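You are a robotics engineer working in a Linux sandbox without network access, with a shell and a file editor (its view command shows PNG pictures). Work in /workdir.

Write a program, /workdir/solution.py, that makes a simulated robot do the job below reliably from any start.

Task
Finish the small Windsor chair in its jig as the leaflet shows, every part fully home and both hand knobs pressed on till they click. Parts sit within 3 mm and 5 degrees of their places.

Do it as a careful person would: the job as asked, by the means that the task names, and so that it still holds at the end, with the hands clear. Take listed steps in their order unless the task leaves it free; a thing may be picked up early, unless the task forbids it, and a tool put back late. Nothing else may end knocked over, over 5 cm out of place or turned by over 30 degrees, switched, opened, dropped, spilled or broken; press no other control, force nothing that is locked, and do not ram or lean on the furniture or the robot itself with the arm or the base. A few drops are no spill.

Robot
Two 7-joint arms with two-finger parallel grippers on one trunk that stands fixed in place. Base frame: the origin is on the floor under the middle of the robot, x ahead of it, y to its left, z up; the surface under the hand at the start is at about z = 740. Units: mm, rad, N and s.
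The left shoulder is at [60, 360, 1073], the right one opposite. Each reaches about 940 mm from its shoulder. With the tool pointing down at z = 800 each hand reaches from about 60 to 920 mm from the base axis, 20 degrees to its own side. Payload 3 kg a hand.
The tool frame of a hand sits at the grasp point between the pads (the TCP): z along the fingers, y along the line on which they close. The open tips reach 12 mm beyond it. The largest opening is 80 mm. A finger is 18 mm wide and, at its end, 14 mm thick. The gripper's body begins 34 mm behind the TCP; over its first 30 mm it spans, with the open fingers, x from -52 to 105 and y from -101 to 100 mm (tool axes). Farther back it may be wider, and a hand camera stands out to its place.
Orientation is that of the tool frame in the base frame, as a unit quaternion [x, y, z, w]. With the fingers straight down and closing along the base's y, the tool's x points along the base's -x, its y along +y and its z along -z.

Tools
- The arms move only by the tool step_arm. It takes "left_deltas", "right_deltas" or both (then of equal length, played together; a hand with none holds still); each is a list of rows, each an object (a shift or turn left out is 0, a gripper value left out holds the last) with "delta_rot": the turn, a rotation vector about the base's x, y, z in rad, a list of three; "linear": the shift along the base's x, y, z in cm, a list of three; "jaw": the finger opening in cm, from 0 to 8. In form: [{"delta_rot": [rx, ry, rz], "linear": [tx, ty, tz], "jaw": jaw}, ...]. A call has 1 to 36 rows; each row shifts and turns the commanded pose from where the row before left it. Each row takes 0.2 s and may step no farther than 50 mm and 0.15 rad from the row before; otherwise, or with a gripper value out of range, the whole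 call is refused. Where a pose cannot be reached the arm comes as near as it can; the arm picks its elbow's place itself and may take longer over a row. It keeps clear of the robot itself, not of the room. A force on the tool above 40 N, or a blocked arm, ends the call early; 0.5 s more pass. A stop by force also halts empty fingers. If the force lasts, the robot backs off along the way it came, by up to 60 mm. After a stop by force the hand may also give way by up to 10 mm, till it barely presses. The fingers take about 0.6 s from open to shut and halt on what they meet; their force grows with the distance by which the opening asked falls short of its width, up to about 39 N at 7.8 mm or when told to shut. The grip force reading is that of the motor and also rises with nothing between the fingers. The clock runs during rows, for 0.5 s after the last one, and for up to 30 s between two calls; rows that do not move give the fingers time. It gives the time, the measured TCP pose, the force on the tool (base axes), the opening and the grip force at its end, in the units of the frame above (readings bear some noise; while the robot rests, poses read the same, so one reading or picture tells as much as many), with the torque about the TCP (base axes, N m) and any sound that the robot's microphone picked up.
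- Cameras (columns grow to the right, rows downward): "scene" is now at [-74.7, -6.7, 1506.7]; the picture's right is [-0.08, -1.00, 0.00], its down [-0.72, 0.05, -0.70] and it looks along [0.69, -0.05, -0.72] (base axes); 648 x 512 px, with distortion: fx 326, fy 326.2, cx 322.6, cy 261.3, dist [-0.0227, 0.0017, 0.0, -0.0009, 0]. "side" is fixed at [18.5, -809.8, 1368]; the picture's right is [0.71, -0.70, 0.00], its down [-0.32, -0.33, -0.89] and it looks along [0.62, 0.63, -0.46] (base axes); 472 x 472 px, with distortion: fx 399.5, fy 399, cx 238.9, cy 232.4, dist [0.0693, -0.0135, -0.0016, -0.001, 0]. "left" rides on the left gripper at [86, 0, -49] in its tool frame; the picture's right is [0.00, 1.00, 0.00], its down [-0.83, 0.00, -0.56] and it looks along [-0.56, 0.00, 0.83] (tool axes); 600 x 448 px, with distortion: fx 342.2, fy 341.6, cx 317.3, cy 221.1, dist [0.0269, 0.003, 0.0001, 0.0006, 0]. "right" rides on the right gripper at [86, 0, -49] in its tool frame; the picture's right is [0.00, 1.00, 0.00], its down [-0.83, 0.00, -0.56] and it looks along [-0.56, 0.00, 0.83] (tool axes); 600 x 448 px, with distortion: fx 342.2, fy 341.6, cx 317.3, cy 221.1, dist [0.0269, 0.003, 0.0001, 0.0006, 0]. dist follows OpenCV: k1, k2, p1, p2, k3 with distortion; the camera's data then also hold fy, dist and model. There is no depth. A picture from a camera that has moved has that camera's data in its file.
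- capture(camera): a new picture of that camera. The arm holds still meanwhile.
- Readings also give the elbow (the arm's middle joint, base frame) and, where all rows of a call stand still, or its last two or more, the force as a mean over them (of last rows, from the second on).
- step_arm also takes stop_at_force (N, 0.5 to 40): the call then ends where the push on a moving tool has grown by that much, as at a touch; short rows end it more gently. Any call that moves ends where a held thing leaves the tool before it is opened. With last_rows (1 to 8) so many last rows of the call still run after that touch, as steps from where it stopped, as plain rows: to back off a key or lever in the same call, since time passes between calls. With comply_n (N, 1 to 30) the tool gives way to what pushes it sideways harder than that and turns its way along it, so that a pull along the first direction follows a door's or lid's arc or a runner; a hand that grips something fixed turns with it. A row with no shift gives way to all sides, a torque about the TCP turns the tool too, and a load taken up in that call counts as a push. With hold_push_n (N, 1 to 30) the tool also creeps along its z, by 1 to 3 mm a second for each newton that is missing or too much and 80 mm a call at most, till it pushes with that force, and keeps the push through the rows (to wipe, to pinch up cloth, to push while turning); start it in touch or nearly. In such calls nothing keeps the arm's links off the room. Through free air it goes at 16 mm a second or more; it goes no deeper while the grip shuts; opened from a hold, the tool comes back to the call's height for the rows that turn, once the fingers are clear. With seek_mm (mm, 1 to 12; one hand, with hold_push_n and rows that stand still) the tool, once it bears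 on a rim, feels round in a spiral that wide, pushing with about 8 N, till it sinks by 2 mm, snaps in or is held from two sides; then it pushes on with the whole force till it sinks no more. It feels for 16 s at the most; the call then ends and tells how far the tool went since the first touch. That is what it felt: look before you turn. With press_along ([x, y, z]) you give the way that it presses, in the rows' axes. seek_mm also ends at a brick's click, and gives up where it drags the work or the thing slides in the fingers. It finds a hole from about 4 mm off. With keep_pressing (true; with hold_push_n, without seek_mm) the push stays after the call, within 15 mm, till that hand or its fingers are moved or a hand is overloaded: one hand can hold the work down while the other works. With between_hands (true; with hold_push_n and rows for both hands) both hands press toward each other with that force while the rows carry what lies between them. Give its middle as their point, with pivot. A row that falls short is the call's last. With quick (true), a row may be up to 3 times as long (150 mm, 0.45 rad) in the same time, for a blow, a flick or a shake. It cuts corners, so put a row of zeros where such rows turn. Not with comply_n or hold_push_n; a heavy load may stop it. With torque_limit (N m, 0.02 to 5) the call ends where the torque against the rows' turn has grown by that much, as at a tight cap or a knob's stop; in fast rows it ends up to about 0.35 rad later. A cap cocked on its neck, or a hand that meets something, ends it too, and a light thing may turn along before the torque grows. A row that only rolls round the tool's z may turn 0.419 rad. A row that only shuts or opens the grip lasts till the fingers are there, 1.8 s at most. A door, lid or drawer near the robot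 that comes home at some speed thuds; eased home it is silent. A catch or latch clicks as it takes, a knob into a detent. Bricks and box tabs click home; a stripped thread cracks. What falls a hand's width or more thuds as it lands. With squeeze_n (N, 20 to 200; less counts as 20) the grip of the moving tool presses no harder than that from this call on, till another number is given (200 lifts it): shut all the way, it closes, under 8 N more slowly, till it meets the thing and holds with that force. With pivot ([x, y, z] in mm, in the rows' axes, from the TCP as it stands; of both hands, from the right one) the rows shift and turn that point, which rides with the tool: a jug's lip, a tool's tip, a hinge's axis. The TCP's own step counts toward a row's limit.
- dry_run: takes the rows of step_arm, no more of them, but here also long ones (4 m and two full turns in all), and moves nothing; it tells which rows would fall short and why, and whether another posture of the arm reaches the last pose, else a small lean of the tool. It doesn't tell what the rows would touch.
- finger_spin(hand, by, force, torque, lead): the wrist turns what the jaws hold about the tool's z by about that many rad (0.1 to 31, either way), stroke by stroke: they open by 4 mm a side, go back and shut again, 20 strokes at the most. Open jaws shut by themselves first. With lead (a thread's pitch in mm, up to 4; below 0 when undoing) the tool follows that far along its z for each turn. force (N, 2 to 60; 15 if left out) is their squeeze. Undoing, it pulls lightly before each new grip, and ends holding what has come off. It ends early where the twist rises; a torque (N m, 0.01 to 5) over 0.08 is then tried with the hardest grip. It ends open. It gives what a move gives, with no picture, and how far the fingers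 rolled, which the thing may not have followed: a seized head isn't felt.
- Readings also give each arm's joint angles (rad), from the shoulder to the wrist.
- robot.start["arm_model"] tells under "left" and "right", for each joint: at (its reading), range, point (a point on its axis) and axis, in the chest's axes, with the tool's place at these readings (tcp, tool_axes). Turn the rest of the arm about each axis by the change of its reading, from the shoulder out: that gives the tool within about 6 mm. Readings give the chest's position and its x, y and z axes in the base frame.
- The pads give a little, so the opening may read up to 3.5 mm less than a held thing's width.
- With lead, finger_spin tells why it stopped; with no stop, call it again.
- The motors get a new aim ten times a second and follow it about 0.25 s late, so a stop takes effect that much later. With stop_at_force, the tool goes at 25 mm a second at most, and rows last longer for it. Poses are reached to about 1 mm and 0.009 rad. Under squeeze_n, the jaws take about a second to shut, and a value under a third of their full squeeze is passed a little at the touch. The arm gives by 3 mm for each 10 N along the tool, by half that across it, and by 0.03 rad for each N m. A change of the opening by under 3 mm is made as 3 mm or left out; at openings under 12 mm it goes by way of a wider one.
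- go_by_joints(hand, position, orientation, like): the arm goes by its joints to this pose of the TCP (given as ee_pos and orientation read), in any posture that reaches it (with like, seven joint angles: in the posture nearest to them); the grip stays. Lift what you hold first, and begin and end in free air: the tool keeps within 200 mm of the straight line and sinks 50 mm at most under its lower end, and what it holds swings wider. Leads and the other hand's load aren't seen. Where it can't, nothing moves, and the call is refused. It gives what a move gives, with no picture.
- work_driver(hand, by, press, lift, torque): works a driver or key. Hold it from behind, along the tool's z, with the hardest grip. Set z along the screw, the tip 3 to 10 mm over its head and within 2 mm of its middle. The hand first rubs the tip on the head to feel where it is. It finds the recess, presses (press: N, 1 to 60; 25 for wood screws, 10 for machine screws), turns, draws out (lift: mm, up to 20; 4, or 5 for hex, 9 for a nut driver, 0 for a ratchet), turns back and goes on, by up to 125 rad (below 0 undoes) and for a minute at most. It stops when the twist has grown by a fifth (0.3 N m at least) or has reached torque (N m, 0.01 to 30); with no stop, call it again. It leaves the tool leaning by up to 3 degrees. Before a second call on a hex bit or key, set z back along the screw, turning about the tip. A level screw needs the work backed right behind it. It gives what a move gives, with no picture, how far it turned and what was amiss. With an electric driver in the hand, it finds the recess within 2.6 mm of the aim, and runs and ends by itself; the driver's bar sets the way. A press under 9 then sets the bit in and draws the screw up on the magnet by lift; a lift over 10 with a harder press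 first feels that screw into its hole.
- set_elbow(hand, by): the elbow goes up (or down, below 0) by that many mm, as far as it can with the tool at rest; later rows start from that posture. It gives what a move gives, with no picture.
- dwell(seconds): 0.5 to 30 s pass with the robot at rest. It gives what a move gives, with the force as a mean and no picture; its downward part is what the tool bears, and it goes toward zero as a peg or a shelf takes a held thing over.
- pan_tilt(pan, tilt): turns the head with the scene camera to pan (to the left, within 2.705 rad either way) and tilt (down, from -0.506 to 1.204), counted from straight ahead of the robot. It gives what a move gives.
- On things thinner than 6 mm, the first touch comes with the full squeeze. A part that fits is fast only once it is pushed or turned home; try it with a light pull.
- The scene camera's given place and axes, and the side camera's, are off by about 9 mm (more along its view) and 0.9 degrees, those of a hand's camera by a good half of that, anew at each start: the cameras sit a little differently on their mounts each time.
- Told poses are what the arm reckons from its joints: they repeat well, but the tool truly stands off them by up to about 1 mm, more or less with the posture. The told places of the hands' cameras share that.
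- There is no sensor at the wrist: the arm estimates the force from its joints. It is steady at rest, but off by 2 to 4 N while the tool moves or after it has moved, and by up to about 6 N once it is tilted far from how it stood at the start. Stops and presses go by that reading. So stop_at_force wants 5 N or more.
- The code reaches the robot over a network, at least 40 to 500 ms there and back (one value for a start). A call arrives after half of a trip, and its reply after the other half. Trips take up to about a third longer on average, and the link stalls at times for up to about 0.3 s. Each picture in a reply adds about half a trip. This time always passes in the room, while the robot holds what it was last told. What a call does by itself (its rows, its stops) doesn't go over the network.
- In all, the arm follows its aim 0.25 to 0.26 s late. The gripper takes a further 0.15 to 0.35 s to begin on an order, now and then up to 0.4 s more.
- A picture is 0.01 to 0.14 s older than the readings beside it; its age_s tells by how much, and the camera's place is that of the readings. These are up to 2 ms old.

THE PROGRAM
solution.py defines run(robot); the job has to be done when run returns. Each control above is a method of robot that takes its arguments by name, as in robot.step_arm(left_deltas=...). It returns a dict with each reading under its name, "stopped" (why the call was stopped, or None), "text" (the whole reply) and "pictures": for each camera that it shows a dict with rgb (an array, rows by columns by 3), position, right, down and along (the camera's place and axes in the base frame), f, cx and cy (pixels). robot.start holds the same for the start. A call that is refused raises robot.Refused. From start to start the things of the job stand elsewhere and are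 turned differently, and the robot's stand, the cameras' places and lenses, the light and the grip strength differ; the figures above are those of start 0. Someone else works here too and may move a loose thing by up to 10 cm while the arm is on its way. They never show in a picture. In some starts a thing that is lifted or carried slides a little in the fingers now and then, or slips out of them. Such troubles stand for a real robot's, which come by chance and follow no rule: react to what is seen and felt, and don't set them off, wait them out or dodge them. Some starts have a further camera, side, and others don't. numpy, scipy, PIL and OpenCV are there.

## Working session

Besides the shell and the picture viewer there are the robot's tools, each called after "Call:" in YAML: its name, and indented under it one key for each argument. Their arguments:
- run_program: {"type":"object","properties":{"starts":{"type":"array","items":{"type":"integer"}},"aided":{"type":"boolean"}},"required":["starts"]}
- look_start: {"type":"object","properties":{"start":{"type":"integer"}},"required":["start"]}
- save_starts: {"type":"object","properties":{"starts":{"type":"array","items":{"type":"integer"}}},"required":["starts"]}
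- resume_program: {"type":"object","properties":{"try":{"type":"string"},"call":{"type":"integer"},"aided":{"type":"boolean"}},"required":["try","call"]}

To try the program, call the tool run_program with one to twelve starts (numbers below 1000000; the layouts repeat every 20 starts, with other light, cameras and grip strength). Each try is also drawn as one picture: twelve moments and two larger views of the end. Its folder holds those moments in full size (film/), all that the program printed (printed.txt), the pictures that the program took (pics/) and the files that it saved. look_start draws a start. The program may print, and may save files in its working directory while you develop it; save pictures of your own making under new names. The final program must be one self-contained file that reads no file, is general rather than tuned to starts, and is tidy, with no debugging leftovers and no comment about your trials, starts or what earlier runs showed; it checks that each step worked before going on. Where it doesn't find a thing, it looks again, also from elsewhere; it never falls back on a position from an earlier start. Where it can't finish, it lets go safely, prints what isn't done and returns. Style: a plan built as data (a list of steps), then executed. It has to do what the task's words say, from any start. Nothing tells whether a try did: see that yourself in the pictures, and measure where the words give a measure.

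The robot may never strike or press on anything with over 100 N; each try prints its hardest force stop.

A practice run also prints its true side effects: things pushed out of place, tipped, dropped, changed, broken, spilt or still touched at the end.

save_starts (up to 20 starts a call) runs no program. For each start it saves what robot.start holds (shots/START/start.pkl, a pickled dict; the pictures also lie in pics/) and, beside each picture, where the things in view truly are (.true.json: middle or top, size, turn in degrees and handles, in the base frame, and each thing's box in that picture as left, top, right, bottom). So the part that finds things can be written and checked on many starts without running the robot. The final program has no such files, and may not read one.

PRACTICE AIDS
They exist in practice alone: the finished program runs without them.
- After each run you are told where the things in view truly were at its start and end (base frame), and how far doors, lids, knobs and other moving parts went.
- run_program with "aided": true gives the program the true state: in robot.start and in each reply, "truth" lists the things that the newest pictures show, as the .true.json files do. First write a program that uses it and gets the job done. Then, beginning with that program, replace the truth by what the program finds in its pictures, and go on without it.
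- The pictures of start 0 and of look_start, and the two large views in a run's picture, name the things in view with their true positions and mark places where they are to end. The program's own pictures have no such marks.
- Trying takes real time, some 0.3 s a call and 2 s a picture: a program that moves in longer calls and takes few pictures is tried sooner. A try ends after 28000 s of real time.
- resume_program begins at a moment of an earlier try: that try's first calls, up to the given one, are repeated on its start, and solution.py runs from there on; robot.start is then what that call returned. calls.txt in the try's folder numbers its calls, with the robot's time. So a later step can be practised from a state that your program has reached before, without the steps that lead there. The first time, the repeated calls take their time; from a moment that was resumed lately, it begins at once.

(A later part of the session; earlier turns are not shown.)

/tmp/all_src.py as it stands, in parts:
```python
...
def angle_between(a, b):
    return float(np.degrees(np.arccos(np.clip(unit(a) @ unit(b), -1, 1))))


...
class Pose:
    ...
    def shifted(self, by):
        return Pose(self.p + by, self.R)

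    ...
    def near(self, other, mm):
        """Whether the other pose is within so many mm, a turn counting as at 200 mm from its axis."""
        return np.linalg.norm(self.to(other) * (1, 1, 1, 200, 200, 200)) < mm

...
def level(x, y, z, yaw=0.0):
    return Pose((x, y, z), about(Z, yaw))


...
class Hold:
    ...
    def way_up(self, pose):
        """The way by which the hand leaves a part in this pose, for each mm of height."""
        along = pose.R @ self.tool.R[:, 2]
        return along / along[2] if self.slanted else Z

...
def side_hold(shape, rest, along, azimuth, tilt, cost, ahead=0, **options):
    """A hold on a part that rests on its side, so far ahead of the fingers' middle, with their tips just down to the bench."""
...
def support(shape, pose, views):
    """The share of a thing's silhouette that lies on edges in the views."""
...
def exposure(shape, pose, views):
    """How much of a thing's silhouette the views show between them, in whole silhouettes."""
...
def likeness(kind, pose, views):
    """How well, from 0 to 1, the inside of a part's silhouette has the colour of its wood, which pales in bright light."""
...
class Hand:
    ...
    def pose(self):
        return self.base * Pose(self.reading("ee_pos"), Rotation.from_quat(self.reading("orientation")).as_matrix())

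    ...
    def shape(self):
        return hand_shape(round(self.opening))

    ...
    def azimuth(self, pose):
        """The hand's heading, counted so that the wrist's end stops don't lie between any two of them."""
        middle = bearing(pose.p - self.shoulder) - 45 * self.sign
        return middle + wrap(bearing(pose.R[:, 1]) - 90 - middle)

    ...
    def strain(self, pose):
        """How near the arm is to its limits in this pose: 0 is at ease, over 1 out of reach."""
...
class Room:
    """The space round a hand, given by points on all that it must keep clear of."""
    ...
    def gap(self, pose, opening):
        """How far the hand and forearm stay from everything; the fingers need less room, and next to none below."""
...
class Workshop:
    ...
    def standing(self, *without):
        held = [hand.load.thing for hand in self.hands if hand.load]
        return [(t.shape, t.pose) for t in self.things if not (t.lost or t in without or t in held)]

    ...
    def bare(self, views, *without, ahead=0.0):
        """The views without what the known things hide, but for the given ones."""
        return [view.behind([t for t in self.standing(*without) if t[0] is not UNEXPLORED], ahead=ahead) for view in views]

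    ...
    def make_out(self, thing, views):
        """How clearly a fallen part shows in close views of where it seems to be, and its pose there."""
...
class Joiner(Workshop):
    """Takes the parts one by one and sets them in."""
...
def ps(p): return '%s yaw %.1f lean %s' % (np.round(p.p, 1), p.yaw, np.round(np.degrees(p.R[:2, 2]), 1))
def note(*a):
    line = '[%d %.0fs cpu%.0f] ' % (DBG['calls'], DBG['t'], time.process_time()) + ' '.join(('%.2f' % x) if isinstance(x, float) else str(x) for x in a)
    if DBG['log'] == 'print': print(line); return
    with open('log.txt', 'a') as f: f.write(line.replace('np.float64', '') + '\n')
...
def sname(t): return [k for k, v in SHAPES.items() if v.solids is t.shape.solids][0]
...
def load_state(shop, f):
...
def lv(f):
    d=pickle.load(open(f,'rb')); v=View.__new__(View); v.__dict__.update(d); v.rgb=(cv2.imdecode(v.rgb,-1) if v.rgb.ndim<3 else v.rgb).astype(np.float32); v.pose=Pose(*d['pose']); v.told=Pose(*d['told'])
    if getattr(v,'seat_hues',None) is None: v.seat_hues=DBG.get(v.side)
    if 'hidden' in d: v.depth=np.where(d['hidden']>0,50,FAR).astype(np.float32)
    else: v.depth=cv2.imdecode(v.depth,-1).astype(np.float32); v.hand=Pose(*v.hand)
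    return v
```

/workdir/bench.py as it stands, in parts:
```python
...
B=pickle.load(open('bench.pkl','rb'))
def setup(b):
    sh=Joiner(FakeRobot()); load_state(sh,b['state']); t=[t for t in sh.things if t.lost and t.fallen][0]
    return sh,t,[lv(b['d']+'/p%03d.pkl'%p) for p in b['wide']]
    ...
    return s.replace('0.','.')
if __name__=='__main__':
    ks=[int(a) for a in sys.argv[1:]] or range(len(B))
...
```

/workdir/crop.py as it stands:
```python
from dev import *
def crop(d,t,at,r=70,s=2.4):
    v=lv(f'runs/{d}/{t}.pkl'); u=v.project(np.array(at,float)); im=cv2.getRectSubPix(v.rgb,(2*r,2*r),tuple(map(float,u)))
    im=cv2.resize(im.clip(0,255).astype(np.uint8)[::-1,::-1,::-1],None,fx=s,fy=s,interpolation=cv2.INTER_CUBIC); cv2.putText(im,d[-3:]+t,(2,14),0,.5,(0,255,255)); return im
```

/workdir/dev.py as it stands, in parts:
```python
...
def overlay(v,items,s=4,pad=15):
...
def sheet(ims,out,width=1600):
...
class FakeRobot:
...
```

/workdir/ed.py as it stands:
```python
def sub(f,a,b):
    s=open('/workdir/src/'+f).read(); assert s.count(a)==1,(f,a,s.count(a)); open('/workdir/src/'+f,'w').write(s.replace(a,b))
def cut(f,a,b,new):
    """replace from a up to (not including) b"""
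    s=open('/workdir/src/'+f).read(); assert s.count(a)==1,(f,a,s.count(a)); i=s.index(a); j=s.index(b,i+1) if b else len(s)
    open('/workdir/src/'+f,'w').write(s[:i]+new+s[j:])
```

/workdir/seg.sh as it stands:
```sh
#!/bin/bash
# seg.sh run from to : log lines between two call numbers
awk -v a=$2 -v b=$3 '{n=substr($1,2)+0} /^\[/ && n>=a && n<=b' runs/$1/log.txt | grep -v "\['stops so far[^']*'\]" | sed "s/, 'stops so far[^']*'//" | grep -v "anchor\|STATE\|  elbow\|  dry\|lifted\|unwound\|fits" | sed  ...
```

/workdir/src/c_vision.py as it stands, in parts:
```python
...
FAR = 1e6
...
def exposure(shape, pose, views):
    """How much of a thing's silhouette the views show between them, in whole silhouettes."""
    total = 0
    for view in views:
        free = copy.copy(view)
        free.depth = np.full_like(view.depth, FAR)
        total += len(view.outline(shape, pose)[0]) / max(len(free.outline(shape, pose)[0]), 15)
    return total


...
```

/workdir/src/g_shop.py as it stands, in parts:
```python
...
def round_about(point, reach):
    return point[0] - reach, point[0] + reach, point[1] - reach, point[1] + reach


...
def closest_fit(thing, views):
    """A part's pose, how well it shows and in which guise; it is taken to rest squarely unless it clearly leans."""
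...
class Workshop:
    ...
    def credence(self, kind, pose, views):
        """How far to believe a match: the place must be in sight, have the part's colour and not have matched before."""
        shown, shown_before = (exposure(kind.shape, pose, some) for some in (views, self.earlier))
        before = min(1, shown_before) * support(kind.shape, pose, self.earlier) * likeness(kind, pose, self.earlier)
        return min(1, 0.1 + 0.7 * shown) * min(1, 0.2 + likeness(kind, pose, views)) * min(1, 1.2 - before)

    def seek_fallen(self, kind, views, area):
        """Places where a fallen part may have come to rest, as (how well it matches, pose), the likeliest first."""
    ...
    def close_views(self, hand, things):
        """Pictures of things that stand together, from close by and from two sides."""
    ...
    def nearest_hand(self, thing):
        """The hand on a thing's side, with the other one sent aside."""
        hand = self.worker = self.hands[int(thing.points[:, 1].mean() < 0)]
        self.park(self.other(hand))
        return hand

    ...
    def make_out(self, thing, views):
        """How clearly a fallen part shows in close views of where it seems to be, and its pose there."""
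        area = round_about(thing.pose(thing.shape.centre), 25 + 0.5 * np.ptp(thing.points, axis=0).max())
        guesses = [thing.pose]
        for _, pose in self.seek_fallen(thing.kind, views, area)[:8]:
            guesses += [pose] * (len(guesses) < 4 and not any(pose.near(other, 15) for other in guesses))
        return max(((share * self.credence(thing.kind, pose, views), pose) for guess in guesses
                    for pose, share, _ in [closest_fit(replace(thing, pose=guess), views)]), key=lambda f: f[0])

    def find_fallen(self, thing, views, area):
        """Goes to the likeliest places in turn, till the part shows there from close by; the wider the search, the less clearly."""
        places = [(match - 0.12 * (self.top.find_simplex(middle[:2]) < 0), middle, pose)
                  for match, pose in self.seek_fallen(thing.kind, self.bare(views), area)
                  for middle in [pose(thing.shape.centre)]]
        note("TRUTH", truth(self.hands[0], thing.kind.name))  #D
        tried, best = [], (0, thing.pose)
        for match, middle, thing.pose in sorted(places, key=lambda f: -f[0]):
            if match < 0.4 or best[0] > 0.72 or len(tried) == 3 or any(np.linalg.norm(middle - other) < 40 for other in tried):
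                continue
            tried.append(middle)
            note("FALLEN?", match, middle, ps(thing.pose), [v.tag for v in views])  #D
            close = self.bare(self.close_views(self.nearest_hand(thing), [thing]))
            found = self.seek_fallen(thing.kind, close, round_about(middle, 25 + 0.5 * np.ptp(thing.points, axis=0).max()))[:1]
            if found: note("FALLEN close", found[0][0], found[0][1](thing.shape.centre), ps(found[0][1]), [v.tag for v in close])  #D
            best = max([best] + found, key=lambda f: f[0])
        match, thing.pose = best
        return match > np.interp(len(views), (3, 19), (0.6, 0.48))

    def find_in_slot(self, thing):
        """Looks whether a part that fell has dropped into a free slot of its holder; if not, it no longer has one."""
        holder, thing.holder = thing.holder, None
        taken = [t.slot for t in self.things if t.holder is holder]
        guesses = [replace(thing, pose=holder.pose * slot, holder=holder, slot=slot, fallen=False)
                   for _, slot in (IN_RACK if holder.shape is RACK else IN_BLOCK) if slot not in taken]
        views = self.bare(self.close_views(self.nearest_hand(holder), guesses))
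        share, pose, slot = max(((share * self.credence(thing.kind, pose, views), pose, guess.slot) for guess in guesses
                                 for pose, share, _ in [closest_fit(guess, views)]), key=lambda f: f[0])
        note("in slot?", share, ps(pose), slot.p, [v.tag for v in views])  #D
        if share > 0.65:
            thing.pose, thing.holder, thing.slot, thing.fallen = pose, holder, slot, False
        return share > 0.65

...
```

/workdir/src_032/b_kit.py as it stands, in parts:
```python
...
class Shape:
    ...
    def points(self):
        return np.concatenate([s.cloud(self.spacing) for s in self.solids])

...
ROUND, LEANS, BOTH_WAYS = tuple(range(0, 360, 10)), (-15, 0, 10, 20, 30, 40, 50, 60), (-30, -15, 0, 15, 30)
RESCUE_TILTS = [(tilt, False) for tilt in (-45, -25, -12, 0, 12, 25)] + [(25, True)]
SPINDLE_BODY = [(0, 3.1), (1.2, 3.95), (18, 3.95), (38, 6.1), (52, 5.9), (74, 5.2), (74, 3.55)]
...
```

```bash
cd /workdir && ./seg.sh 032_start277 160 290 190 | grep -v "seek" | head -50; cat /tmp/b2.txt
```

```text
[162 198s] gripped left [ -65.21 311.48 -100.28] F [-0.8 -0.7 -0.2] open 13.30
[165 204s] ! left step_arm [-52.47 109.06 59.29] F [-1.3 -0.1 -1.2] open 0.00 ['heard: thud']
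[165 204s] DROPPED wedge [-52.47 109.06 59.29]
[166 205s] RETRY wedge 3 of 4 the wedge slipped out of the fingers
[174 214s] in slot? 0.12 [ -66.4 311.1 -130. ] yaw -16.1 lean [-0. 0.] [ 0. 20. 5.] ['p171', 'p174']
[183 222s] TRUTH [([-52.5, 350.2, -116.0], -109.0, 0), ([-40.5, 144.2, -133.0], -100.0, 87), ([42.5, 36.2, 3.0], -90.0, 4)]
[183 222s] FALLEN? 0.87 [ -41.05 144.16 -134.3 ] [ -55.3 146.7 -134.9] yaw -21.9 lean [ 56.3 -10.2] ['p177', 'p180', 'p183']
[193 239s] FALLEN close 0.85 [ -40.89 144.08 -133.28] [ -55.1 146.6 -134.1] yaw -10.2 lean [ 56.3 -10.2] ['p186', 'p190', 'p193']
[204 255s] inspect wedge 0.90 [ -55.1 146.7 -134.1] yaw -10.2 lean [ 56.3 -10.2] [-0.01 0.05 -0. ] ['p197', 'p201', 'p204']
[204 255s] == wedge 3 of 4 left cost 1.78 tilt 10 [ 0. 0. 30.] az -19 0 
[210 290s] before grip 0.87 [-0.03 0.31 -0.08] p210
[215 298s] gripped left [ -52.31 349.88 -100.18] F [-1.7 -1.3 0.9] open 13.30
[221 306s] in hand 1.00 [-41.7 -50.8 9.2] yaw -0.2 lean [-0.8 -0.3] moved [ 0.26 -0.02 -4.22 0.02 -1. -0.09] [1.0, 1.0]
[226 317s] ! left step_arm [-41.63 -51.63 21.98] F [ 0.4 -0.4 0.9] open 13.30 ["stopped in row 26 (left hand): FORCE"]
[226 317s] lowered -0.06 [ 0.4 -0.4 0.9]
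[227 319s] pushed 15 {} -2.66 [-0.9 1.5 13.9] 13.30
[231 322s] set 0.96 [-40.7 -51.5 -11.7] yaw -0.0 lean [0.1 0. ] off [1.28 0.52 0.3 ] [0.97, 1.0, 0.92]
[231 322s] in the way []
[231 322s] TROUBLE 1)
[241 366s] inspect long spindle 0.88 [ 128.2 224. -129. ] yaw -10.1 lean [0. 0.] [ 0.23 0.59 -0. ] ['p238', 'p241']
[241 366s] inspect long spindle 0.92 [ 127.4 268.7 -129. ] yaw -20.0 lean [0. 0.] [ 0.61 0.39 -0. ] ['p238', 'p241']
[241 366s] inspect long spindle 0.92 [ 126.4 313.7 -129. ] yaw 4.2 lean [0. 0.] [ 0.64 0.39 -0. ] ['p238', 'p241']
[241 366s] inspect long spindle 0.94 [ 125.2 358.6 -129. ] yaw -11.0 lean [0. 0.] [ 0.58 0.25 -0. ] ['p238', 'p241']
[241 366s] inspect long spindle 0.96 [ 124.1 403.5 -129. ] yaw 16.6 lean [ 0. -0.] [ 0.56 0.19 -0. ] ['p238', 'p241']
[241 366s] inspect short spindle 0.94 [ 72.8 245. -129. ] yaw -6.9 lean [0. 0.] [ 0.39 0.53 -0. ] ['p238', 'p241']
[241 366s] inspect short spindle 0.98 [ 71.9 290. -129. ] yaw -5.7 lean [0. 0.] [ 0.6 0.46 -0. ] ['p238', 'p241']
[241 366s] inspect short spindle 0.99 [ 70.8 334.9 -129. ] yaw 0.4 lean [0. 0.] [ 0.67 0.42 -0. ] ['p238', 'p241']
[241 366s] inspect short spindle 0.98 [ 69.7 379.9 -129. ] yaw -15.2 lean [ 0. -0.] [ 0.68 0.41 -0. ] ['p238', 'p241']
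[241 366s] inspect arm post 0.94 [ 17.5 266.3 -129. ] yaw 1.0 lean [0. 0.] [ 0.68 0.67 -0. ] ['p238', 'p241']
[241 366s] inspect arm post 0.96 [ 15.5 356.2 -129. ] yaw 4.6 lean [0. 0.] [ 0.87 0.6 -0. ] ['p238', 'p241']
[241 366s] == long spindle 1 of 5 left cost 0.79 tilt 30 [ 0. 0. 158.] az 10 -30 
[247 376s] before grip 1.00 [ 3.69 0.38 -1.57] p247
[251 384s] gripped left [128.51 223.6 28.91] F [-1.8 -0.6 -0.3] open 6.40
[257 391s] in hand 0.94 [ 83.7 -55.8 26.5] yaw -29.9 lean [ 0.1 -0.1] moved [ 0.39 -0.77 0.89 -0.28 -0.03 -0. ] [0.93, 0.97, 0.94]
[262 403s] lowered 0.87 [-1.2 -0.9 6. ]
[263 405s] pushed 15 {} 0.67 [-1.5 -0.4 15.2] 6.40
[267 408s] set 0.91 [ 82.9 -56.2 -17.9] yaw -30.0 lean [ 0.2 -0. ] off [-0.51 0.39 0.1 ] [0.9, 0.92, 0.9]
[267 408s] == long spindle 2 of 5 left cost 2.00 tilt 30 [ 0. 0. 158.] az 10 -80 
[273 415s] before grip 0.98 [ 4.05 0.73 -1.64] p273
[277 424s] gripped left [127.2 268.4 28.51] F [-1.2 -0.1 2.7] open 6.40
[283 432s] in hand 0.97 [ 98. -29.4 26.1] yaw -80.0 lean [ 0.5 -0.4] moved [-1.27 -0.42 0.23 0.15 0.35 0. ] [0.95, 0.98, 0.99]
[288 445s] ! left step_arm [ 98.66 -28.72 139.58] F [ 3.2 -0.8 0.9] open 6.40 ["stopped in row 26 (left hand): FORCE"]
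[288 445s] lowered 0.30 [ 3.2 -0.8 0.9]
[289 447s] pushed 15 {} 0.11 [ 2.4 -0.8 14.4] 6.40
0 220 long   T.62 8s; 1 220 arm r  T.92 8s; 
```

```bash
cd /workdir && sleep 120; cat /tmp/b2.txt; echo; cat > t.py <<'E'
from dev import *
sh=Joiner(FakeRobot()); sh.want_earlier=False; load_state(sh,'runs/032_start277/state231.pkl')
for t in sh.things:
    if not t.holder: print(sname(t),ps(t.pose),t.home,t.fallen,t.lost)
t=[t for t in sh.things if t.fallen and not t.home][0]
res=[]
for h in sh.hands:
    room=Room(h,sh.standing(t))
    for hold in t.kind.rescues:
        for spin in t.kind.spins:
            tool=t.pose*level(0,0,0,spin)*hold.tool
            if abs(tool.R[2,1])<0.15 and tool.R[2,2]<-0.4:
                g=min(room.gap(tool.shifted(z*hold.way_up(t.pose*level(0,0,0,spin))),hold.span+12) for z in (0,20,40))
                res.append((round(g,1),h.side,round(h.azimuth(tool)),round(angle_between(tool.R[:,2],-Z)),hold.slanted,round(hold.width),round(h.strain(tool),2)))
for r in sorted(res,reverse=True)[:12]: print(r)
E
OMP_NUM_THREADS=1 python t.py
```

```text
0 220 long   T.62 8s; 1 220 arm r  T.92 8s; 2 220 hand   ?.31/l0 ?.03/l90 ?.34/l90 21s; 3 220 crest  T.92 6s; 4 221 wedge  T.91 7s; 5 221 arm p  T.85 8s; 6 221 arm r  T.88 10s; 7 221 hand   ?.86/l0 8s; 8 221 hand   ?.28/l90 ?.36/l2 ?.51/l92 21s; 9 221 crest  T.92 6s; 10 221 crest  T.77 7s; 11 222 wedge  T.96 4s; 12 222 long   T.87 10s; 13 222 short  F.23 T.96 13s; 14 222 arm r  T.92 11s; 15 222 hand   ?.94/l90 ?.42/l90 ?.20/l90 23s; 16 222 crest  T.95 7s; 18 223 wedge  T.85 6s; 19 223 short  F.46 F.52 F.39 21s; 20 223 arm p  T.92 9s; 21 223 arm r  T.88 11s; 22 223 hand   ?.19/l90 ?.25/l90 ?.94/l0 19s; 23 223 crest  T.84 7s; 24 224 long   N.92 11s; 25 224 arm r  T.90 11s; 26 224 crest  T.96 6s; 27 225 wedge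  ?.87/l87 6s; 
SEAT [0. 0. 0.] yaw 0.0 lean [0. 0.] False False False
JIG [0. 0. 0.] yaw 0.0 lean [0. 0.] False False False
RAIL [ 151.5 -312.8 -129. ] yaw 129.7 lean [0.4 3.9] False False False
CREST [-239.3 -247.1 -135. ] yaw -1.1 lean [ 0. -0.] False False False
BLOCK [ -72.9  293.4 -135. ] yaw -18.9 lean [-0.  0.] False False False
WEDGE [ 42. -36. -12.] yaw 0.0 lean [0. 0.] True False False
WEDGE [ 42.  36. -12.] yaw 0.0 lean [0. 0.] True False False
WEDGE [ -55.1  146.7 -134.1] yaw -10.2 lean [ 56.3 -10.2] False True False
WEDGE [-42. -52. -12.] yaw 0.0 lean [0. 0.] True False False
RACK [  70.7  312.  -135. ] yaw 1.4 lean [0. 0.] False False False
LEAFLET [ 270. -280. -135.] yaw 1.0 lean [0. 0.] False False False
OTHER_KIT [ -54.5 -524.5 -135. ] yaw -0.1 lean [-0.  0.] False False False
REST [  48.6 -300.2 -135. ] yaw 27.0 lean [0. 0.] False False False
KNOB [ -30.1 -150.9 -135. ] yaw 0.0 lean [0. 0.] False False False
KNOB [-173.3   13.5 -135. ] yaw 0.0 lean [0. 0.] False False False
(np.float64(1.4), 'right', 260, 25, True, 29, np.float64(1.82))
(np.float64(1.4), 'right', 260, 25, False, 29, np.float64(1.82))
(np.float64(1.4), 'left', -100, 25, True, 29, 0)
(np.float64(1.4), 'left', -100, 25, False, 29, 0)
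(np.float64(1.2), 'right', 260, 25, True, 29, np.float64(1.94))
(np.float64(1.2), 'right', 260, 25, False, 29, np.float64(1.94))
(np.float64(1.2), 'left', -100, 25, True, 29, 0)
(np.float64(1.2), 'left', -100, 25, False, 29, 0)
(np.float64(0.0), 'right', 260, 45, False, 29, 1.65)
(np.float64(0.0), 'right', 260, 45, False, 29, 1.64)
(np.float64(0.0), 'right', 260, 25, False, 29, 1.65)
(np.float64(0.0), 'right', 260, 25, False, 29, 1.64)
```

```bash
cd /workdir && cat > t.py <<'E'
from dev import *
sh=Joiner(FakeRobot()); sh.want_earlier=False; load_state(sh,'runs/032_start277/state231.pkl')
t=[t for t in sh.things if t.fallen and not t.home][0]
res=[]; k=t.kind
h=sh.hands[0]; room=Room(h,sh.standing(t))
for tilt,az,ahead,sl in product((8,12,15,18,21,25),range(0,360,15),(0,8,14),(0,1)):
    hold=side_hold(k.shape,k.rests[0],14.5,az,tilt,0,ahead,slanted=sl)
    tool=t.pose*hold.tool
    g=min(room.gap(tool.shifted(z*hold.way_up(t.pose)),hold.span+12) for z in (0,20,40,60,80))
    res.append((round(float(g),1),round(h.azimuth(tool)),tilt,ahead,sl,round(hold.width)))
for r in sorted(res,reverse=True)[:12]: print(r)
E
OMP_NUM_THREADS=1 python t.py
```

```text
(16.4, -85, 15, 14, 1, 26)
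(13.0, -70, 15, 14, 1, 25)
(12.2, -85, 12, 14, 1, 26)
(11.3, -100, 15, 14, 1, 29)
(11.3, -100, 15, 8, 1, 29)
(11.3, -100, 12, 14, 1, 29)
(10.7, -85, 15, 8, 1, 32)
(10.6, -85, 18, 14, 1, 26)
(10.5, -70, 18, 14, 1, 25)
(10.5, -70, 18, 8, 1, 32)
(10.5, -85, 18, 8, 1, 32)
(9.3, -70, 12, 14, 1, 25)
```

```bash
sleep 570; cat /tmp/b2.txt | cut -c700-
```

```text
6s; 27 225 wedge  ?.87/l87 6s; 28 225 short  F.36 F.37 F.53 15s; 29 225 arm r  T.93 11s; 30 225 hand   ?.88/l3 ?.24/l180 ?.23/l90 21s; 31 226 long   T.64 8s; 32 226 short  F.10 T.91 11s; 33 226 arm p  T.84 8s; 34 226 arm r  T.88 T.88 T.86 29s; 35 227 wedge  F.49 F.54 F.37 17s; 36 227 wedge  T.78 8s; 37 227 short  T.88 8s; 38 227 arm p  F.23 F.03 F.22 24s; 39 227 arm r  T.91 12s; 40 228 wedge  T.94 F.32 F.27 22s; 41 228 arm r  T.85 T.86 22s; 42 228 hand   ?.91/l180 11s; 43 228 crest  T.83 9s; 45 229 arm r  T.96 13s; 46 229 hand   T.85 11s; 48 230 wedge  ?.75/l87 ?.12/l87 9s; 49 230 wedge  ?.97/l85 ?.45/l91 14s; 50 230 arm r  ?.78/l4 13s; 51 232 wedge  ?.92/l87 8s; 52 233 long   ?.70/l91 9s; 53 257 wedge  T.85 8s; 54 257 long   T.94 14s; 55 257 short  F.54 T.79 16s; 56 257 arm p  F.46 T.96 F.14 24s; 57 257 arm r  T.88 11s; 58 257 hand   ?.89/l180 11s; 59 257 hand   ?.16/l90 ?.41/l87 ?.25/l180 26s; 60 257 crest  T.89 6s; 61 258 wedge  T.88 F.23 F.26 18s; 62 258 long   T.96 10s; 63 258 short  F.44 T.90 13s; 64 258 arm r  T.84 10s; 65 258 hand   ?.91/l0 10s; 66 258 hand   ?.87/l0 10s; 67 258 crest  T.91 7s; 68 259 wedge  T.85 7s; 69 259 arm p  F.45 F.14 13s; 70 259 arm r  T.87 9s; 71 259 hand   ?.85/l180 8s; 72 259 hand   ?.84/l180 8s; 73 259 hand   ?.90/l90 ?.66/l90 ?.36/l90 26s; 74 259 hand   ?.88/l90 8s; 75 259 hand   ?.32/l90 ?.19/l90 ?.31/l90 24s; 76 259 crest  T.95 7s; 78 260 wedge  T.97 7s; 79 260 wedge  ?.56/l90 ?.52/l90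 ?.46/l87 21s; 80 260 short  T.81 8s; 81 260 arm r  T.94 11s; 82 260 hand   ?.85/l0 9s; 83 260 crest  T.86 7s; 84 261 long   F.30 9s; 85 261 arm p  T.93 7s; 86 261 arm r  T.91 10s; 87 261 hand   ?.86/l0 ?.30/l0 15s; 88 261 crest  T.93 6s; 89 262 arm p  F.16 F.40 T.82 21s; 90 262 arm r  N.54 10s; 91 262 hand   ?.98/l2 ?.38/l90 ?.24/l90 22s; 92 262 hand   ?.38/l90 ?.28/l0 ?.35/l91 21s; 93 262 crest  T.79 6s; 94 262 crest  F.24 5s; 95 263 arm p  T.97 9s; 96 263 arm r  T.92 10s; 97 263 hand   ?.95/l0 10s; 98 263 crest  T.94 7s; 99 264 wedge  F.22 F.25 F.29 12s; 100 264 long   T.96 9s; 101 264 long   T.55 T.54 F.70 27s; 102 264 arm p  T.73 T.70 17s; 103 264 arm r  T.80 8s; 104 264 hand   ?.89/l0 ?.22/l90 12s; 105 264 crest  T.80 6s; 107 271 arm r  T.88 9s; 108 271 hand   ?.88/l0 9s; 109 271 crest  T.89 6s; 112 272 arm r  T.87 10s; 113 272 hand   ?.95/l0 8s; 123 274 arm r  T.82 9s; 124 274 hand   ?.68/l0 8s; 125 274 crest  T.97 6s; 129 275 arm r  T.90 9s; 130 275 hand   ?.87/l180 9s; 136 276 arm r  T.89 9s; 137 276 crest  T.96 7s; 141 277 arm r  T.80 9s; 142 277 hand   ?.87/l0 8s; 143 277 crest  T.91 6s; 144 277 crest  T.93 7s; 149 278 arm r  T.90 11s; 150 278 hand   ?.88/l0 9s; 151 278 crest  T.89 7s; 
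```

```bash
cd /workdir && cat > t.py <<'E'
from crop import *
from bench import B,setup
import dev
dev.note.__globals__['note']=lambda *a:None
ims=[]
for kk,c in [(0,0),(31,0),(101,0),(101,2),(117,0)]:
    b=B[kk]; sh,t,views=setup(b); k=t.kind; at,ps_=b['close'][c]
    t.pose=k.rests[0]; t.pose=t.pose.shifted(at-t.pose(t.shape.centre)); V=sh.bare([lv(b['d']+'/p%03d.pkl'%p) for p in ps_])
    m,p=sh.make_out(t,V)
    print(kk,'%.2f'%m,p(k.shape.centre).round(),b['truth'],'lean %.0f'%p.lean,'sup %.2f'%support(k.shape,p,V),'shown %.2f like %.2f before %.2f %.2f %.2f'%(exposure(k.shape,p,V),likeness(k,p,V),exposure(k.shape,p,sh.earlier),support(k.shape,p,sh.earlier),likeness(k,p,sh.earlier)))
    ims+=[overlay(v,[(k.shape,p)],2 if kk==117 else 1.5) for v in V]
sheet(ims,'v/a.png',1500)
E
python t.py
```

```text
0 0.62 [ 249.   35. -130.] ([249.3, 36.9, -128.7], 154.0, 91) lean 91 sup 0.62 shown 3.00 like 1.00 before 3.49 0.15 0.01
31 0.64 [ 217.  -18. -130.] ([217.9, -16.6, -129.9], -36.0, 91) lean 91 sup 0.64 shown 3.00 like 1.00 before 4.57 0.15 0.01
101 0.55 [-168.  -77. -130.] ([-167.9, -75.9, -129.7], -135.0, 91) lean 91 sup 0.55 shown 3.00 like 1.00 before 6.06 0.14 0.03
101 0.70 [-115.  189. -121.] ([-167.9, -75.9, -129.7], -135.0, 91) lean 91 sup 0.70 shown 1.90 like 0.98 before 3.12 0.30 0.05
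117 0.65 [ 31. -51.   6.] ([31.0, -50.8, 6.3], 60.0, 91) lean 91 sup 0.65 shown 2.77 like 1.00 before 3.84 0.20 1.00
```

View /workdir/v/a.png

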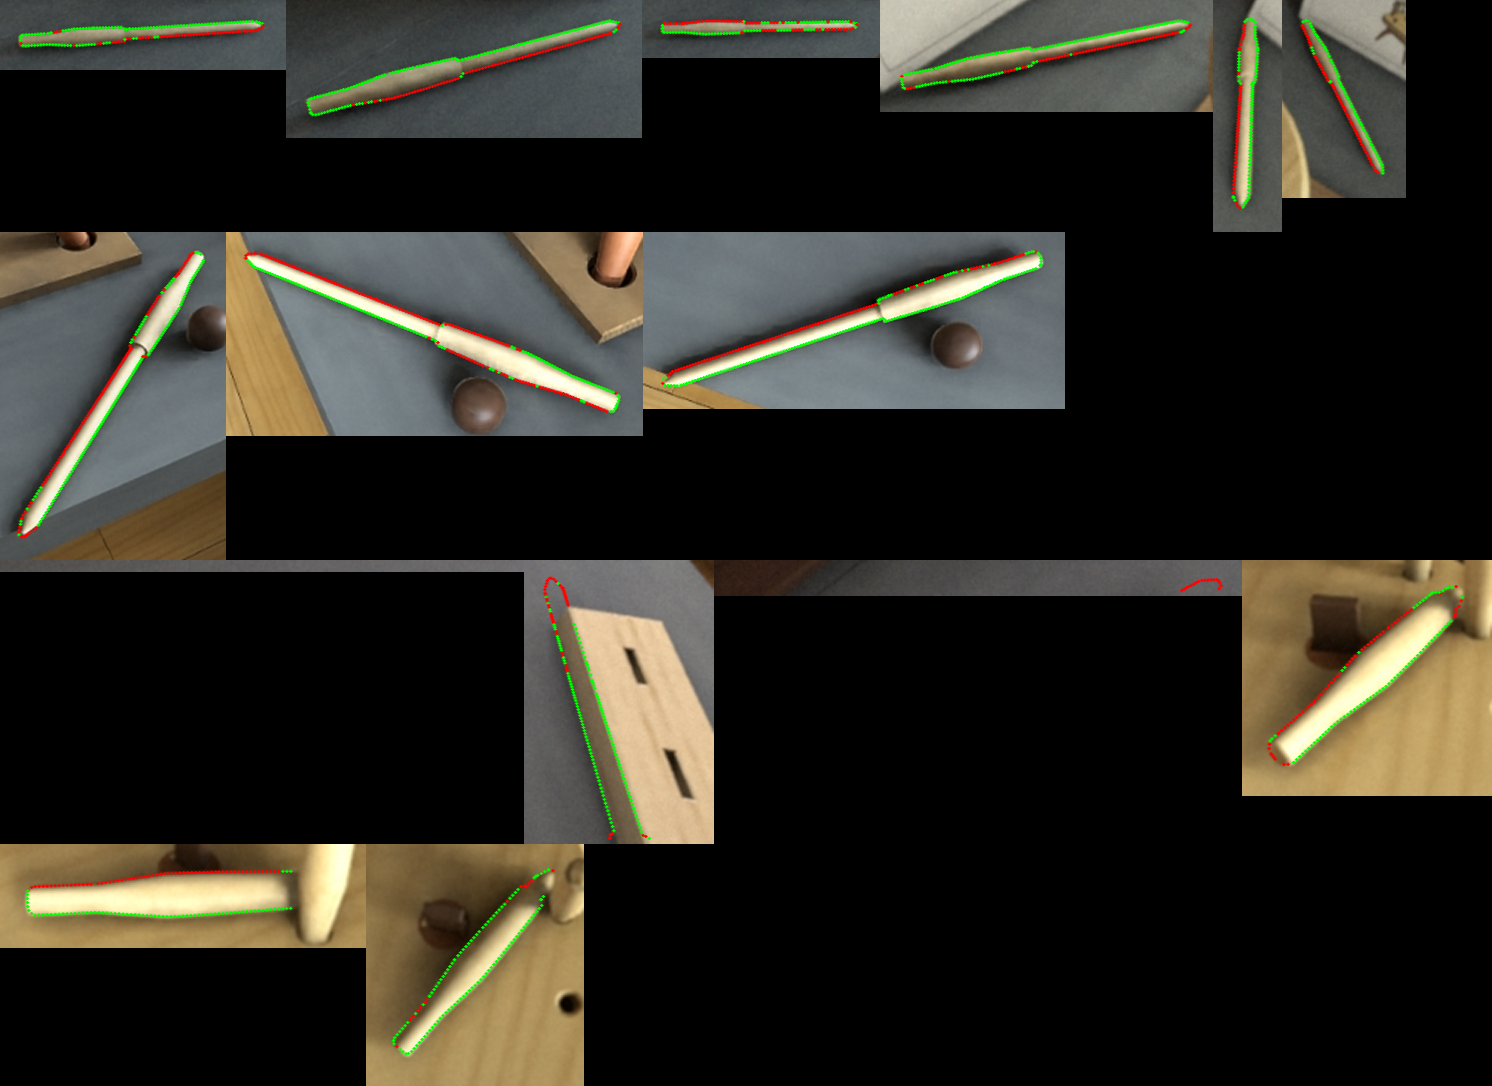

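```bash
cd /workdir && cat > t2.py <<'E'
from ed import *
sub('c_vision.py','''        free.depth = np.full_like(view.depth, FAR)
''','''        free.centre, free.depth = view.centre + 500, np.broadcast_to(FAR, np.add(view.depth.shape, 1000))
''')
cut('g_shop.py','''        tried, best = [], (0, thing.pose)''','''    def find_in_slot''','''        tried, best = [], (0, thing.pose)
        for match, middle, thing.pose in sorted(places, key=lambda f: -f[0]):
            if match < 0.36 or best[0] > 0.68 or len(tried) == 3 or any(np.linalg.norm(middle - other) < 40 for other in tried):
                continue
            tried.append(middle)
            note("FALLEN?", match, middle, ps(thing.pose), [v.tag for v in views])  #D
            close = self.bare(self.close_views(self.nearest_hand(thing), [thing]))
            share, pose = self.make_out(thing, close)
            note("FALLEN close", share, pose(thing.shape.centre), ps(pose), [v.tag for v in close])  #D
            best = max(best, (0.4 * match + 0.6 * share, pose), key=lambda f: f[0])
        match, thing.pose = best
        return match > np.interp(len(views), (3, 19), (0.6, 0.52))

''')
sub('b_kit.py','''+ [(25, True)]''','''+ [(15, True), (25, True)]''')
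E
python t2.py; cat > bench3.py <<'E'
from crop import *
from multiprocessing import Pool
from bench import B,setup
import dev
dev.note.__globals__['note']=lambda *a:None
def one(k):
    b=B[k]; sh,t,views=setup(b); T=np.array(b['truth'][0]) if b['truth'] else None
    far=lambda p: np.linalg.norm(p(t.shape.centre)-T) if T is not None else 99
    F=sh.seek_fallen(t.kind,sh.bare(views),round_about(t.points.mean(0) if t.kind.side else t.pose.p,180))
    s='%d %s '%(k,b['kind'][:5]); good=[f for f in F if far(f[1])<14]; bad=[f for f in F if far(f[1])>40]
    if T is not None: s+=('T%.2f'%good[0][0] if good else 'MISSED')+('/F%.2f'%bad[0][0] if bad else '')+(' !!' if not good or bad and bad[0][0]>good[0][0] else '')
    for at,ps_ in b['close'][:3]:
        G=[f for f in F if np.linalg.norm(f[1](t.shape.centre)-at)<25]
        if not G: continue
        f,t.pose=G[0]
        m,p=sh.make_out(t,sh.bare([lv(b['d']+'/p%03d.pkl'%p) for p in ps_]))
        s+=' %s%.2f'%('?' if T is None else 'T' if far(p)<6 else 'N' if far(p)<25 else 'F',0.4*f+0.6*m)
    return s.replace('0.','.')
if __name__=='__main__':
    ks=[int(a) for a in sys.argv[1:]] or [k for k in range(len(B)) if B[k]['kind'][:5] not in ('arm r','crest') or k%4==0]
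    with Pool(2) as p:
        for r in p.imap(one,ks,1): print(r,end='; ',flush=True)
E
(OMP_NUM_THREADS=1 python bench3.py > /tmp/b3.txt 2>&1 &); sleep 575; cat /tmp/b3.txt
```

```text
0 long  T.68/F.38 T.64; 2 hand   ?.35 ?.45 ?.31; 4 wedge T.85/F.20 N.94; 5 arm p T.79/F.23 T.83; 7 hand   ?.84; 8 hand   ?.36 ?.34 ?.54; 11 wedge T.96/F.52 T.96; 12 long  T.93/F.62 T.94; 13 short T.88/F.30 F.21 T.93; 15 hand   ?.79 ?.35 ?.38; 16 crest T1.04/F.69 T.98; 18 wedge T.86/F.32 T.86; 19 short T.87/F.44; 20 arm p T.91/F.27 T.92; 22 hand   ?.31 ?.32 ?.75; 24 long  T.99/F.54 N.95; 27 wedge  ?.87; 28 short T.63/F.35; 30 hand   ?.85 ?.21 ?.45; 31 long  T.71/F.57 T.67; 32 short T.96/F.43 F.26 T.93; 33 arm p T.82/F.24 T.83; 35 wedge MISSED/F.29 !! F.32 F.35; 36 wedge T.81/F.34 T.79; 37 short T1.01/F.47 T.93; 38 arm p T.75/F.20 F.21; 40 wedge T.67/F.42 T.67 F.26 F.32; 42 hand   ?.87; 44 long  T.79/F.38; 46 hand  T.86/F.44 T.85; 48 wedge  ?.83; 49 wedge  ?.90; 51 wedge  ?.86; 52 long   ?.70; 53 wedge T.84/F.25 T.84; 54 long  T.90/F.65 T.93; 55 short T.77/F.73 F.28 T.79; 56 arm p T.70/F.37 F.42 T.86 F.13; 58 hand   ?.88; 59 hand   ?.25 ?.37 ?.31; 60 crest T.84/F.53 T.87; 61 wedge T.74/F.47 T.83; 62 long  T.95/F.21 T.95; 63 short T.87/F.36 F.33 T.89; 64 arm r T.88 T.86; 65 hand   ?.90; 66 hand   ?.92; 68 wedge T.82/F.46 T.84; 69 arm p T.76/F.23 F.32; 71 hand   ?.87; 72 hand   ?.81; 73 hand   ?.88 ?.71 ?.33; 74 hand   ?.84; 75 hand   ?.30 ?.23 ?.33; 76 crest T.88/F.55 T.92; 78 wedge T.99/F.43 T.98; 79 wedge  ?.45 ?.44 ?.41; 80 short T.96/F.62 T.87; 82 hand   ?.82; 84 long  T.76/F.45 F.37; 85 arm p T.88/F.21 T.91; 87 hand   ?.84 ?.28; 88 crest T.95/F.61 T.94; 89 arm p T.71/F.10 F.13 F.14 T.53; 91 hand   ?.89 ?.37; 
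```

```bash
sleep 330; cat /tmp/b3.txt | sed 's/.*91 hand//'; cd /workdir; sed -i 's/\[(0,0),(31,0),(101,0),(101,2),(117,0)\]/[(40,0),(89,2)]/' t.py; python t.py
```

```text
   ?.89 ?.37; 92 hand   ?.33 ?.23; 95 arm p T.81/F.55 T.90; 96 arm r T.69 T.83; 97 hand   ?.97; 99 wedge MISSED/F.49 !! F.33 F.26; 100 long  T.84/F.08 T.92; 101 long  T.69/F.57 N.65 N.63 F.30; 102 arm p T.58/F.26 T.67 T.66; 104 hand   ?.84 ?.35; 106 wedge MISSED/F.45 !! F.58 F.39 F.37; 108 hand   ?.83; 110 long  MISSED/F.40 !! F.37 F.36; 111 arm p T.78/F.33 T.85; 112 arm r T.78/F.35 T.83; 113 hand   ?.91; 115 long  T.82/F.47 T.90; 116 short T.83/F.43 T.90; 117 short T.79/F.21 T.70 T.71; 119 long  T.93/F.08 T.94; 120 short T.96/F.37 T.96; 121 short T.94/F.16 T.94; 122 arm p T.69/F.10 T.74; 124 hand   ?.67; 126 wedge T.88/F.24 T.85; 127 short T.85/F.47 T.88; 128 arm p T.68/F.47 T.71 F.46; 130 hand   ?.87; 132 wedge T.86/F.34 T.88 T.90 T.94; 133 wedge T.68/F.35 N.60 N.63 N.62; 134 long  T.87/F.55 T.84; 135 short T.86/F.30 T.93; 136 arm r T.78/F.35 T.84; 138 wedge T.87/F.21 T.89; 139 arm p MISSED/F.46 !! F.34 T.63; 140 arm p T.75/F.41 T.81; 142 hand   ?.88; 144 crest MISSED !!; 145 wedge  ?.42; 146 long  MISSED/F.31 !! F.24 F.32; 147 short T.90/F.60 T.93; 148 arm p T.90/F.38 T.95; 150 hand   ?.87; 40 0.94 [ -89.   77. -125.] ([-88.2, 76.9, -124.0], -111.0, 87) lean 95 sup 0.94 shown 2.11 like 1.00 before 2.63 0.42 0.29
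89 0.82 [-29. 170. -66.] ([-28.7, 171.4, -65.5], -86.0, 0) lean 0 sup 0.82 shown 3.00 like 0.89 before 3.83 0.15 0.01
```

View /workdir/v/a.png

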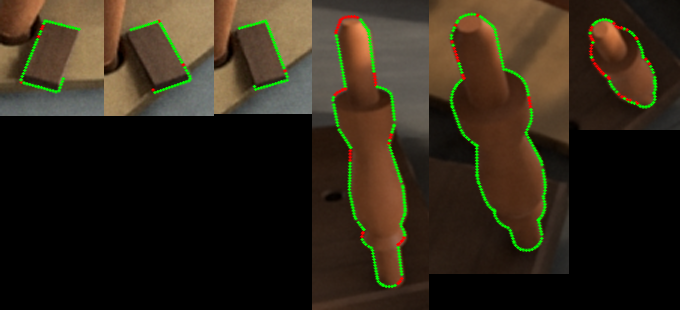

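```bash
cd /workdir && cat > t2.py <<'E'
from ed import *
cut('g_shop.py','''        guesses = [thing.pose]
''','''    def find_fallen''','''        guesses = []
        for _, pose in self.seek_fallen(thing.kind, views, area)[:8]:
            guesses += [pose] * (not any(pose.near(other, 15) for other in guesses))
        return max(((share * self.credence(thing.kind, pose, views), pose) for guess in guesses[:3] + [thing.pose]
                    for pose, share, _ in [closest_fit(replace(thing, pose=guess), views)]), key=lambda f: f[0])

''')
E
python t2.py; OMP_NUM_THREADS=1 python bench3.py 40 89 133 101; ./mk.sh x8.py
```

```text
40 wedge T.67/F.42 T.67 F.26 F.32; 89 arm p T.71/F.10 F.13 F.14 T.53; 133 wedge T.68/F.35 N.60 N.63 N.62; 101 long  T.69/F.57 N.65 N.63 F.30; 
```

```bash
cd /workdir && cat > t.py <<'E'
from crop import *
from bench import B,setup
import dev
dev.note.__globals__['note']=lambda *a:None
ims=[]
for kk,c in [(40,0),(133,0),(101,0)]:
    b=B[kk]; sh,t,views=setup(b); k=t.kind; at,ps_=b['close'][c]
    F=sh.seek_fallen(t.kind,sh.bare(views),round_about(t.points.mean(0),180))
    f,t.pose=[f for f in F if np.linalg.norm(f[1](t.shape.centre)-at)<25][0]
    V=sh.bare([lv(b['d']+'/p%03d.pkl'%p) for p in ps_])
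    m,p=sh.make_out(t,V)
    print(kk,'%.2f %.2f'%(f,m),t.pose(k.shape.centre).round(),p(k.shape.centre).round(),b['truth'],'lean %.0f'%p.lean,'sup %.2f'%support(k.shape,p,V),'shown %.2f like %.2f before %.2f %.2f %.2f'%(exposure(k.shape,p,V),likeness(k,p,V),exposure(k.shape,p,sh.earlier),support(k.shape,p,sh.earlier),likeness(k,p,sh.earlier)))
    ims+=[overlay(v,[(k.shape,p)],3 if kk!=101 else 1) for v in V]
sheet(ims,'v/a.png',1500)
E
python t.py
```

```text
40 0.67 0.67 [ -89.   81. -118.] [ -91.   79. -123.] ([-88.2, 76.9, -124.0], -111.0, 87) lean 88 sup 0.67 shown 2.33 like 1.00 before 3.05 0.32 0.22
133 0.68 0.55 [20. 22.  1.] [20. 22.  2.] ([11.9, 15.3, 2.7], -92.0, 87) lean 87 sup 0.59 shown 1.69 like 0.74 before 1.57 0.07 0.10
101 0.72 0.61 [-183.  -63. -130.] [-180.  -63. -130.] ([-167.9, -75.9, -129.7], -135.0, 91) lean 91 sup 0.61 shown 3.00 like 1.00 before 4.35 0.16 0.03
```

View /workdir/v/a.png

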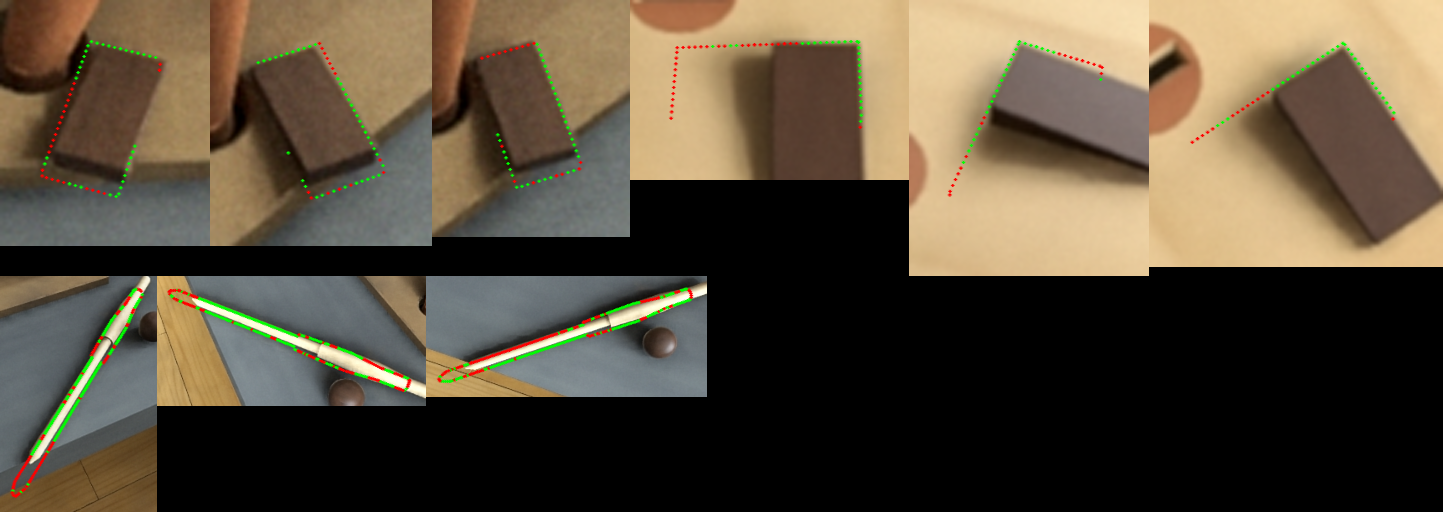

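```bash
cd /workdir && cat > t.py <<'E'
from crop import *
from bench import B,setup
import dev
dev.note.__globals__['note']=lambda *a:None
ims=[]
for kk,c in [(40,0),(133,0),(101,0)]:
    b=B[kk]; sh,t,views=setup(b); k=t.kind; at,ps_=b['close'][c]; T=np.array(b['truth'][0])
    for ah in (0,-5):
        F=sh.seek_fallen(t.kind,sh.bare(views,ahead=ah),round_about(t.points.mean(0),180))
        print(kk,ah,'far',[('%.2f'%f,(p(k.shape.centre)-T).round().astype(int).tolist()) for f,p in F[:5]])
        f,t.pose=[f for f in F if np.linalg.norm(f[1](t.shape.centre)-at)<25][0]
        V=sh.bare([lv(b['d']+'/p%03d.pkl'%p) for p in ps_],ahead=ah)
        F=sh.seek_fallen(t.kind,V,round_about(t.pose(k.shape.centre), 25 + 0.5 * np.ptp(t.points, axis=0).max()))
        print(kk,ah,'close',[('%.2f'%f,(p(k.shape.centre)-T).round().astype(int).tolist()) for f,p in F[:5]])
        m,p=sh.make_out(t,V)
        print('   ->','%.2f'%m,(p(k.shape.centre)-T).round())
E
python t.py
```

```text
40 0 far [('0.67', [-1, 4, 6]), ('0.66', [-1, 4, 8]), ('0.65', [-1, 4, 9]), ('0.64', [-1, 4, 6]), ('0.45', [4, 39, -1])]
40 0 close [('0.54', [-5, 10, 1]), ('0.52', [-3, 8, 11]), ('0.52', [-1, 6, 8]), ('0.52', [-2, 6, 3]), ('0.51', [-5, 11, 2])]
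   -> 0.67 [-3.  2.  1.]
40 -5 far [('0.86', [-1, 0, -2]), ('0.85', [-1, 1, -2]), ('0.66', [-1, 4, 9]), ('0.65', [-1, 4, 7]), ('0.64', [-1, 4, 7])]
40 -5 close [('0.69', [2, 5, -2]), ('0.66', [2, 5, -2]), ('0.56', [-4, -39, -9]), ('0.55', [-3, -3, -9]), ('0.54', [-2, 5, 6])]
   -> 0.77 [-0.  0. -0.]
133 0 far [('0.68', [8, 7, -2]), ('0.35', [-69, 97, 4]), ('0.34', [-133, -150, -120]), ('0.33', [-133, -148, -117]), ('0.31', [42, 103, -114])]
133 0 close [('0.31', [1, 8, -6]), ('0.29', [2, 13, -1]), ('0.28', [8, -2, 0]), ('0.25', [3, 13, -2]), ('0.24', [1, 13, -1])]
   -> 0.55 [ 8.  7. -1.]
133 -5 far [('0.46', [-42, 145, -125]), ('0.41', [8, 3, -1]), ('0.41', [7, 3, 0]), ('0.38', [-60, 140, -126]), ('0.37', [-96, 100, -131])]
133 -5 close [('0.35', [13, 3, -5]), ('0.34', [12, 1, -5]), ('0.33', [11, 6, 0]), ('0.28', [8, -2, -1]), ('0.22', [0, 10, 5])]
   -> 0.51 [13.  7. -5.]
101 0 far [('0.72', [-15, 13, 0]), ('0.71', [-15, 13, 3]), ('0.69', [-8, 4, 0]), ('0.66', [-3, -2, 3]), ('0.66', [7, -15, 4])]
101 0 close [('0.66', [0, -1, 0]), ('0.66', [9, -14, 0]), ('0.63', [0, -1, 0]), ('0.63', [0, -1, -2]), ('0.63', [0, -1, 0])]
   -> 0.61 [-12.  13.  -0.]
101 -5 far [('0.71', [-15, 13, 3]), ('0.67', [-3, -2, 3]), ('0.66', [-2, -2, 0]), ('0.66', [0, -1, 0]), ('0.66', [8, -15, 0])]
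101 -5 close [('0.67', [-9, 9, 0]), ('0.65', [9, -13, 0]), ('0.65', [0, -1, 0]), ('0.64', [0, -1, -2]), ('0.64', [-10, 7, 5])]
   -> 0.59 [  7. -11.  -0.]
```

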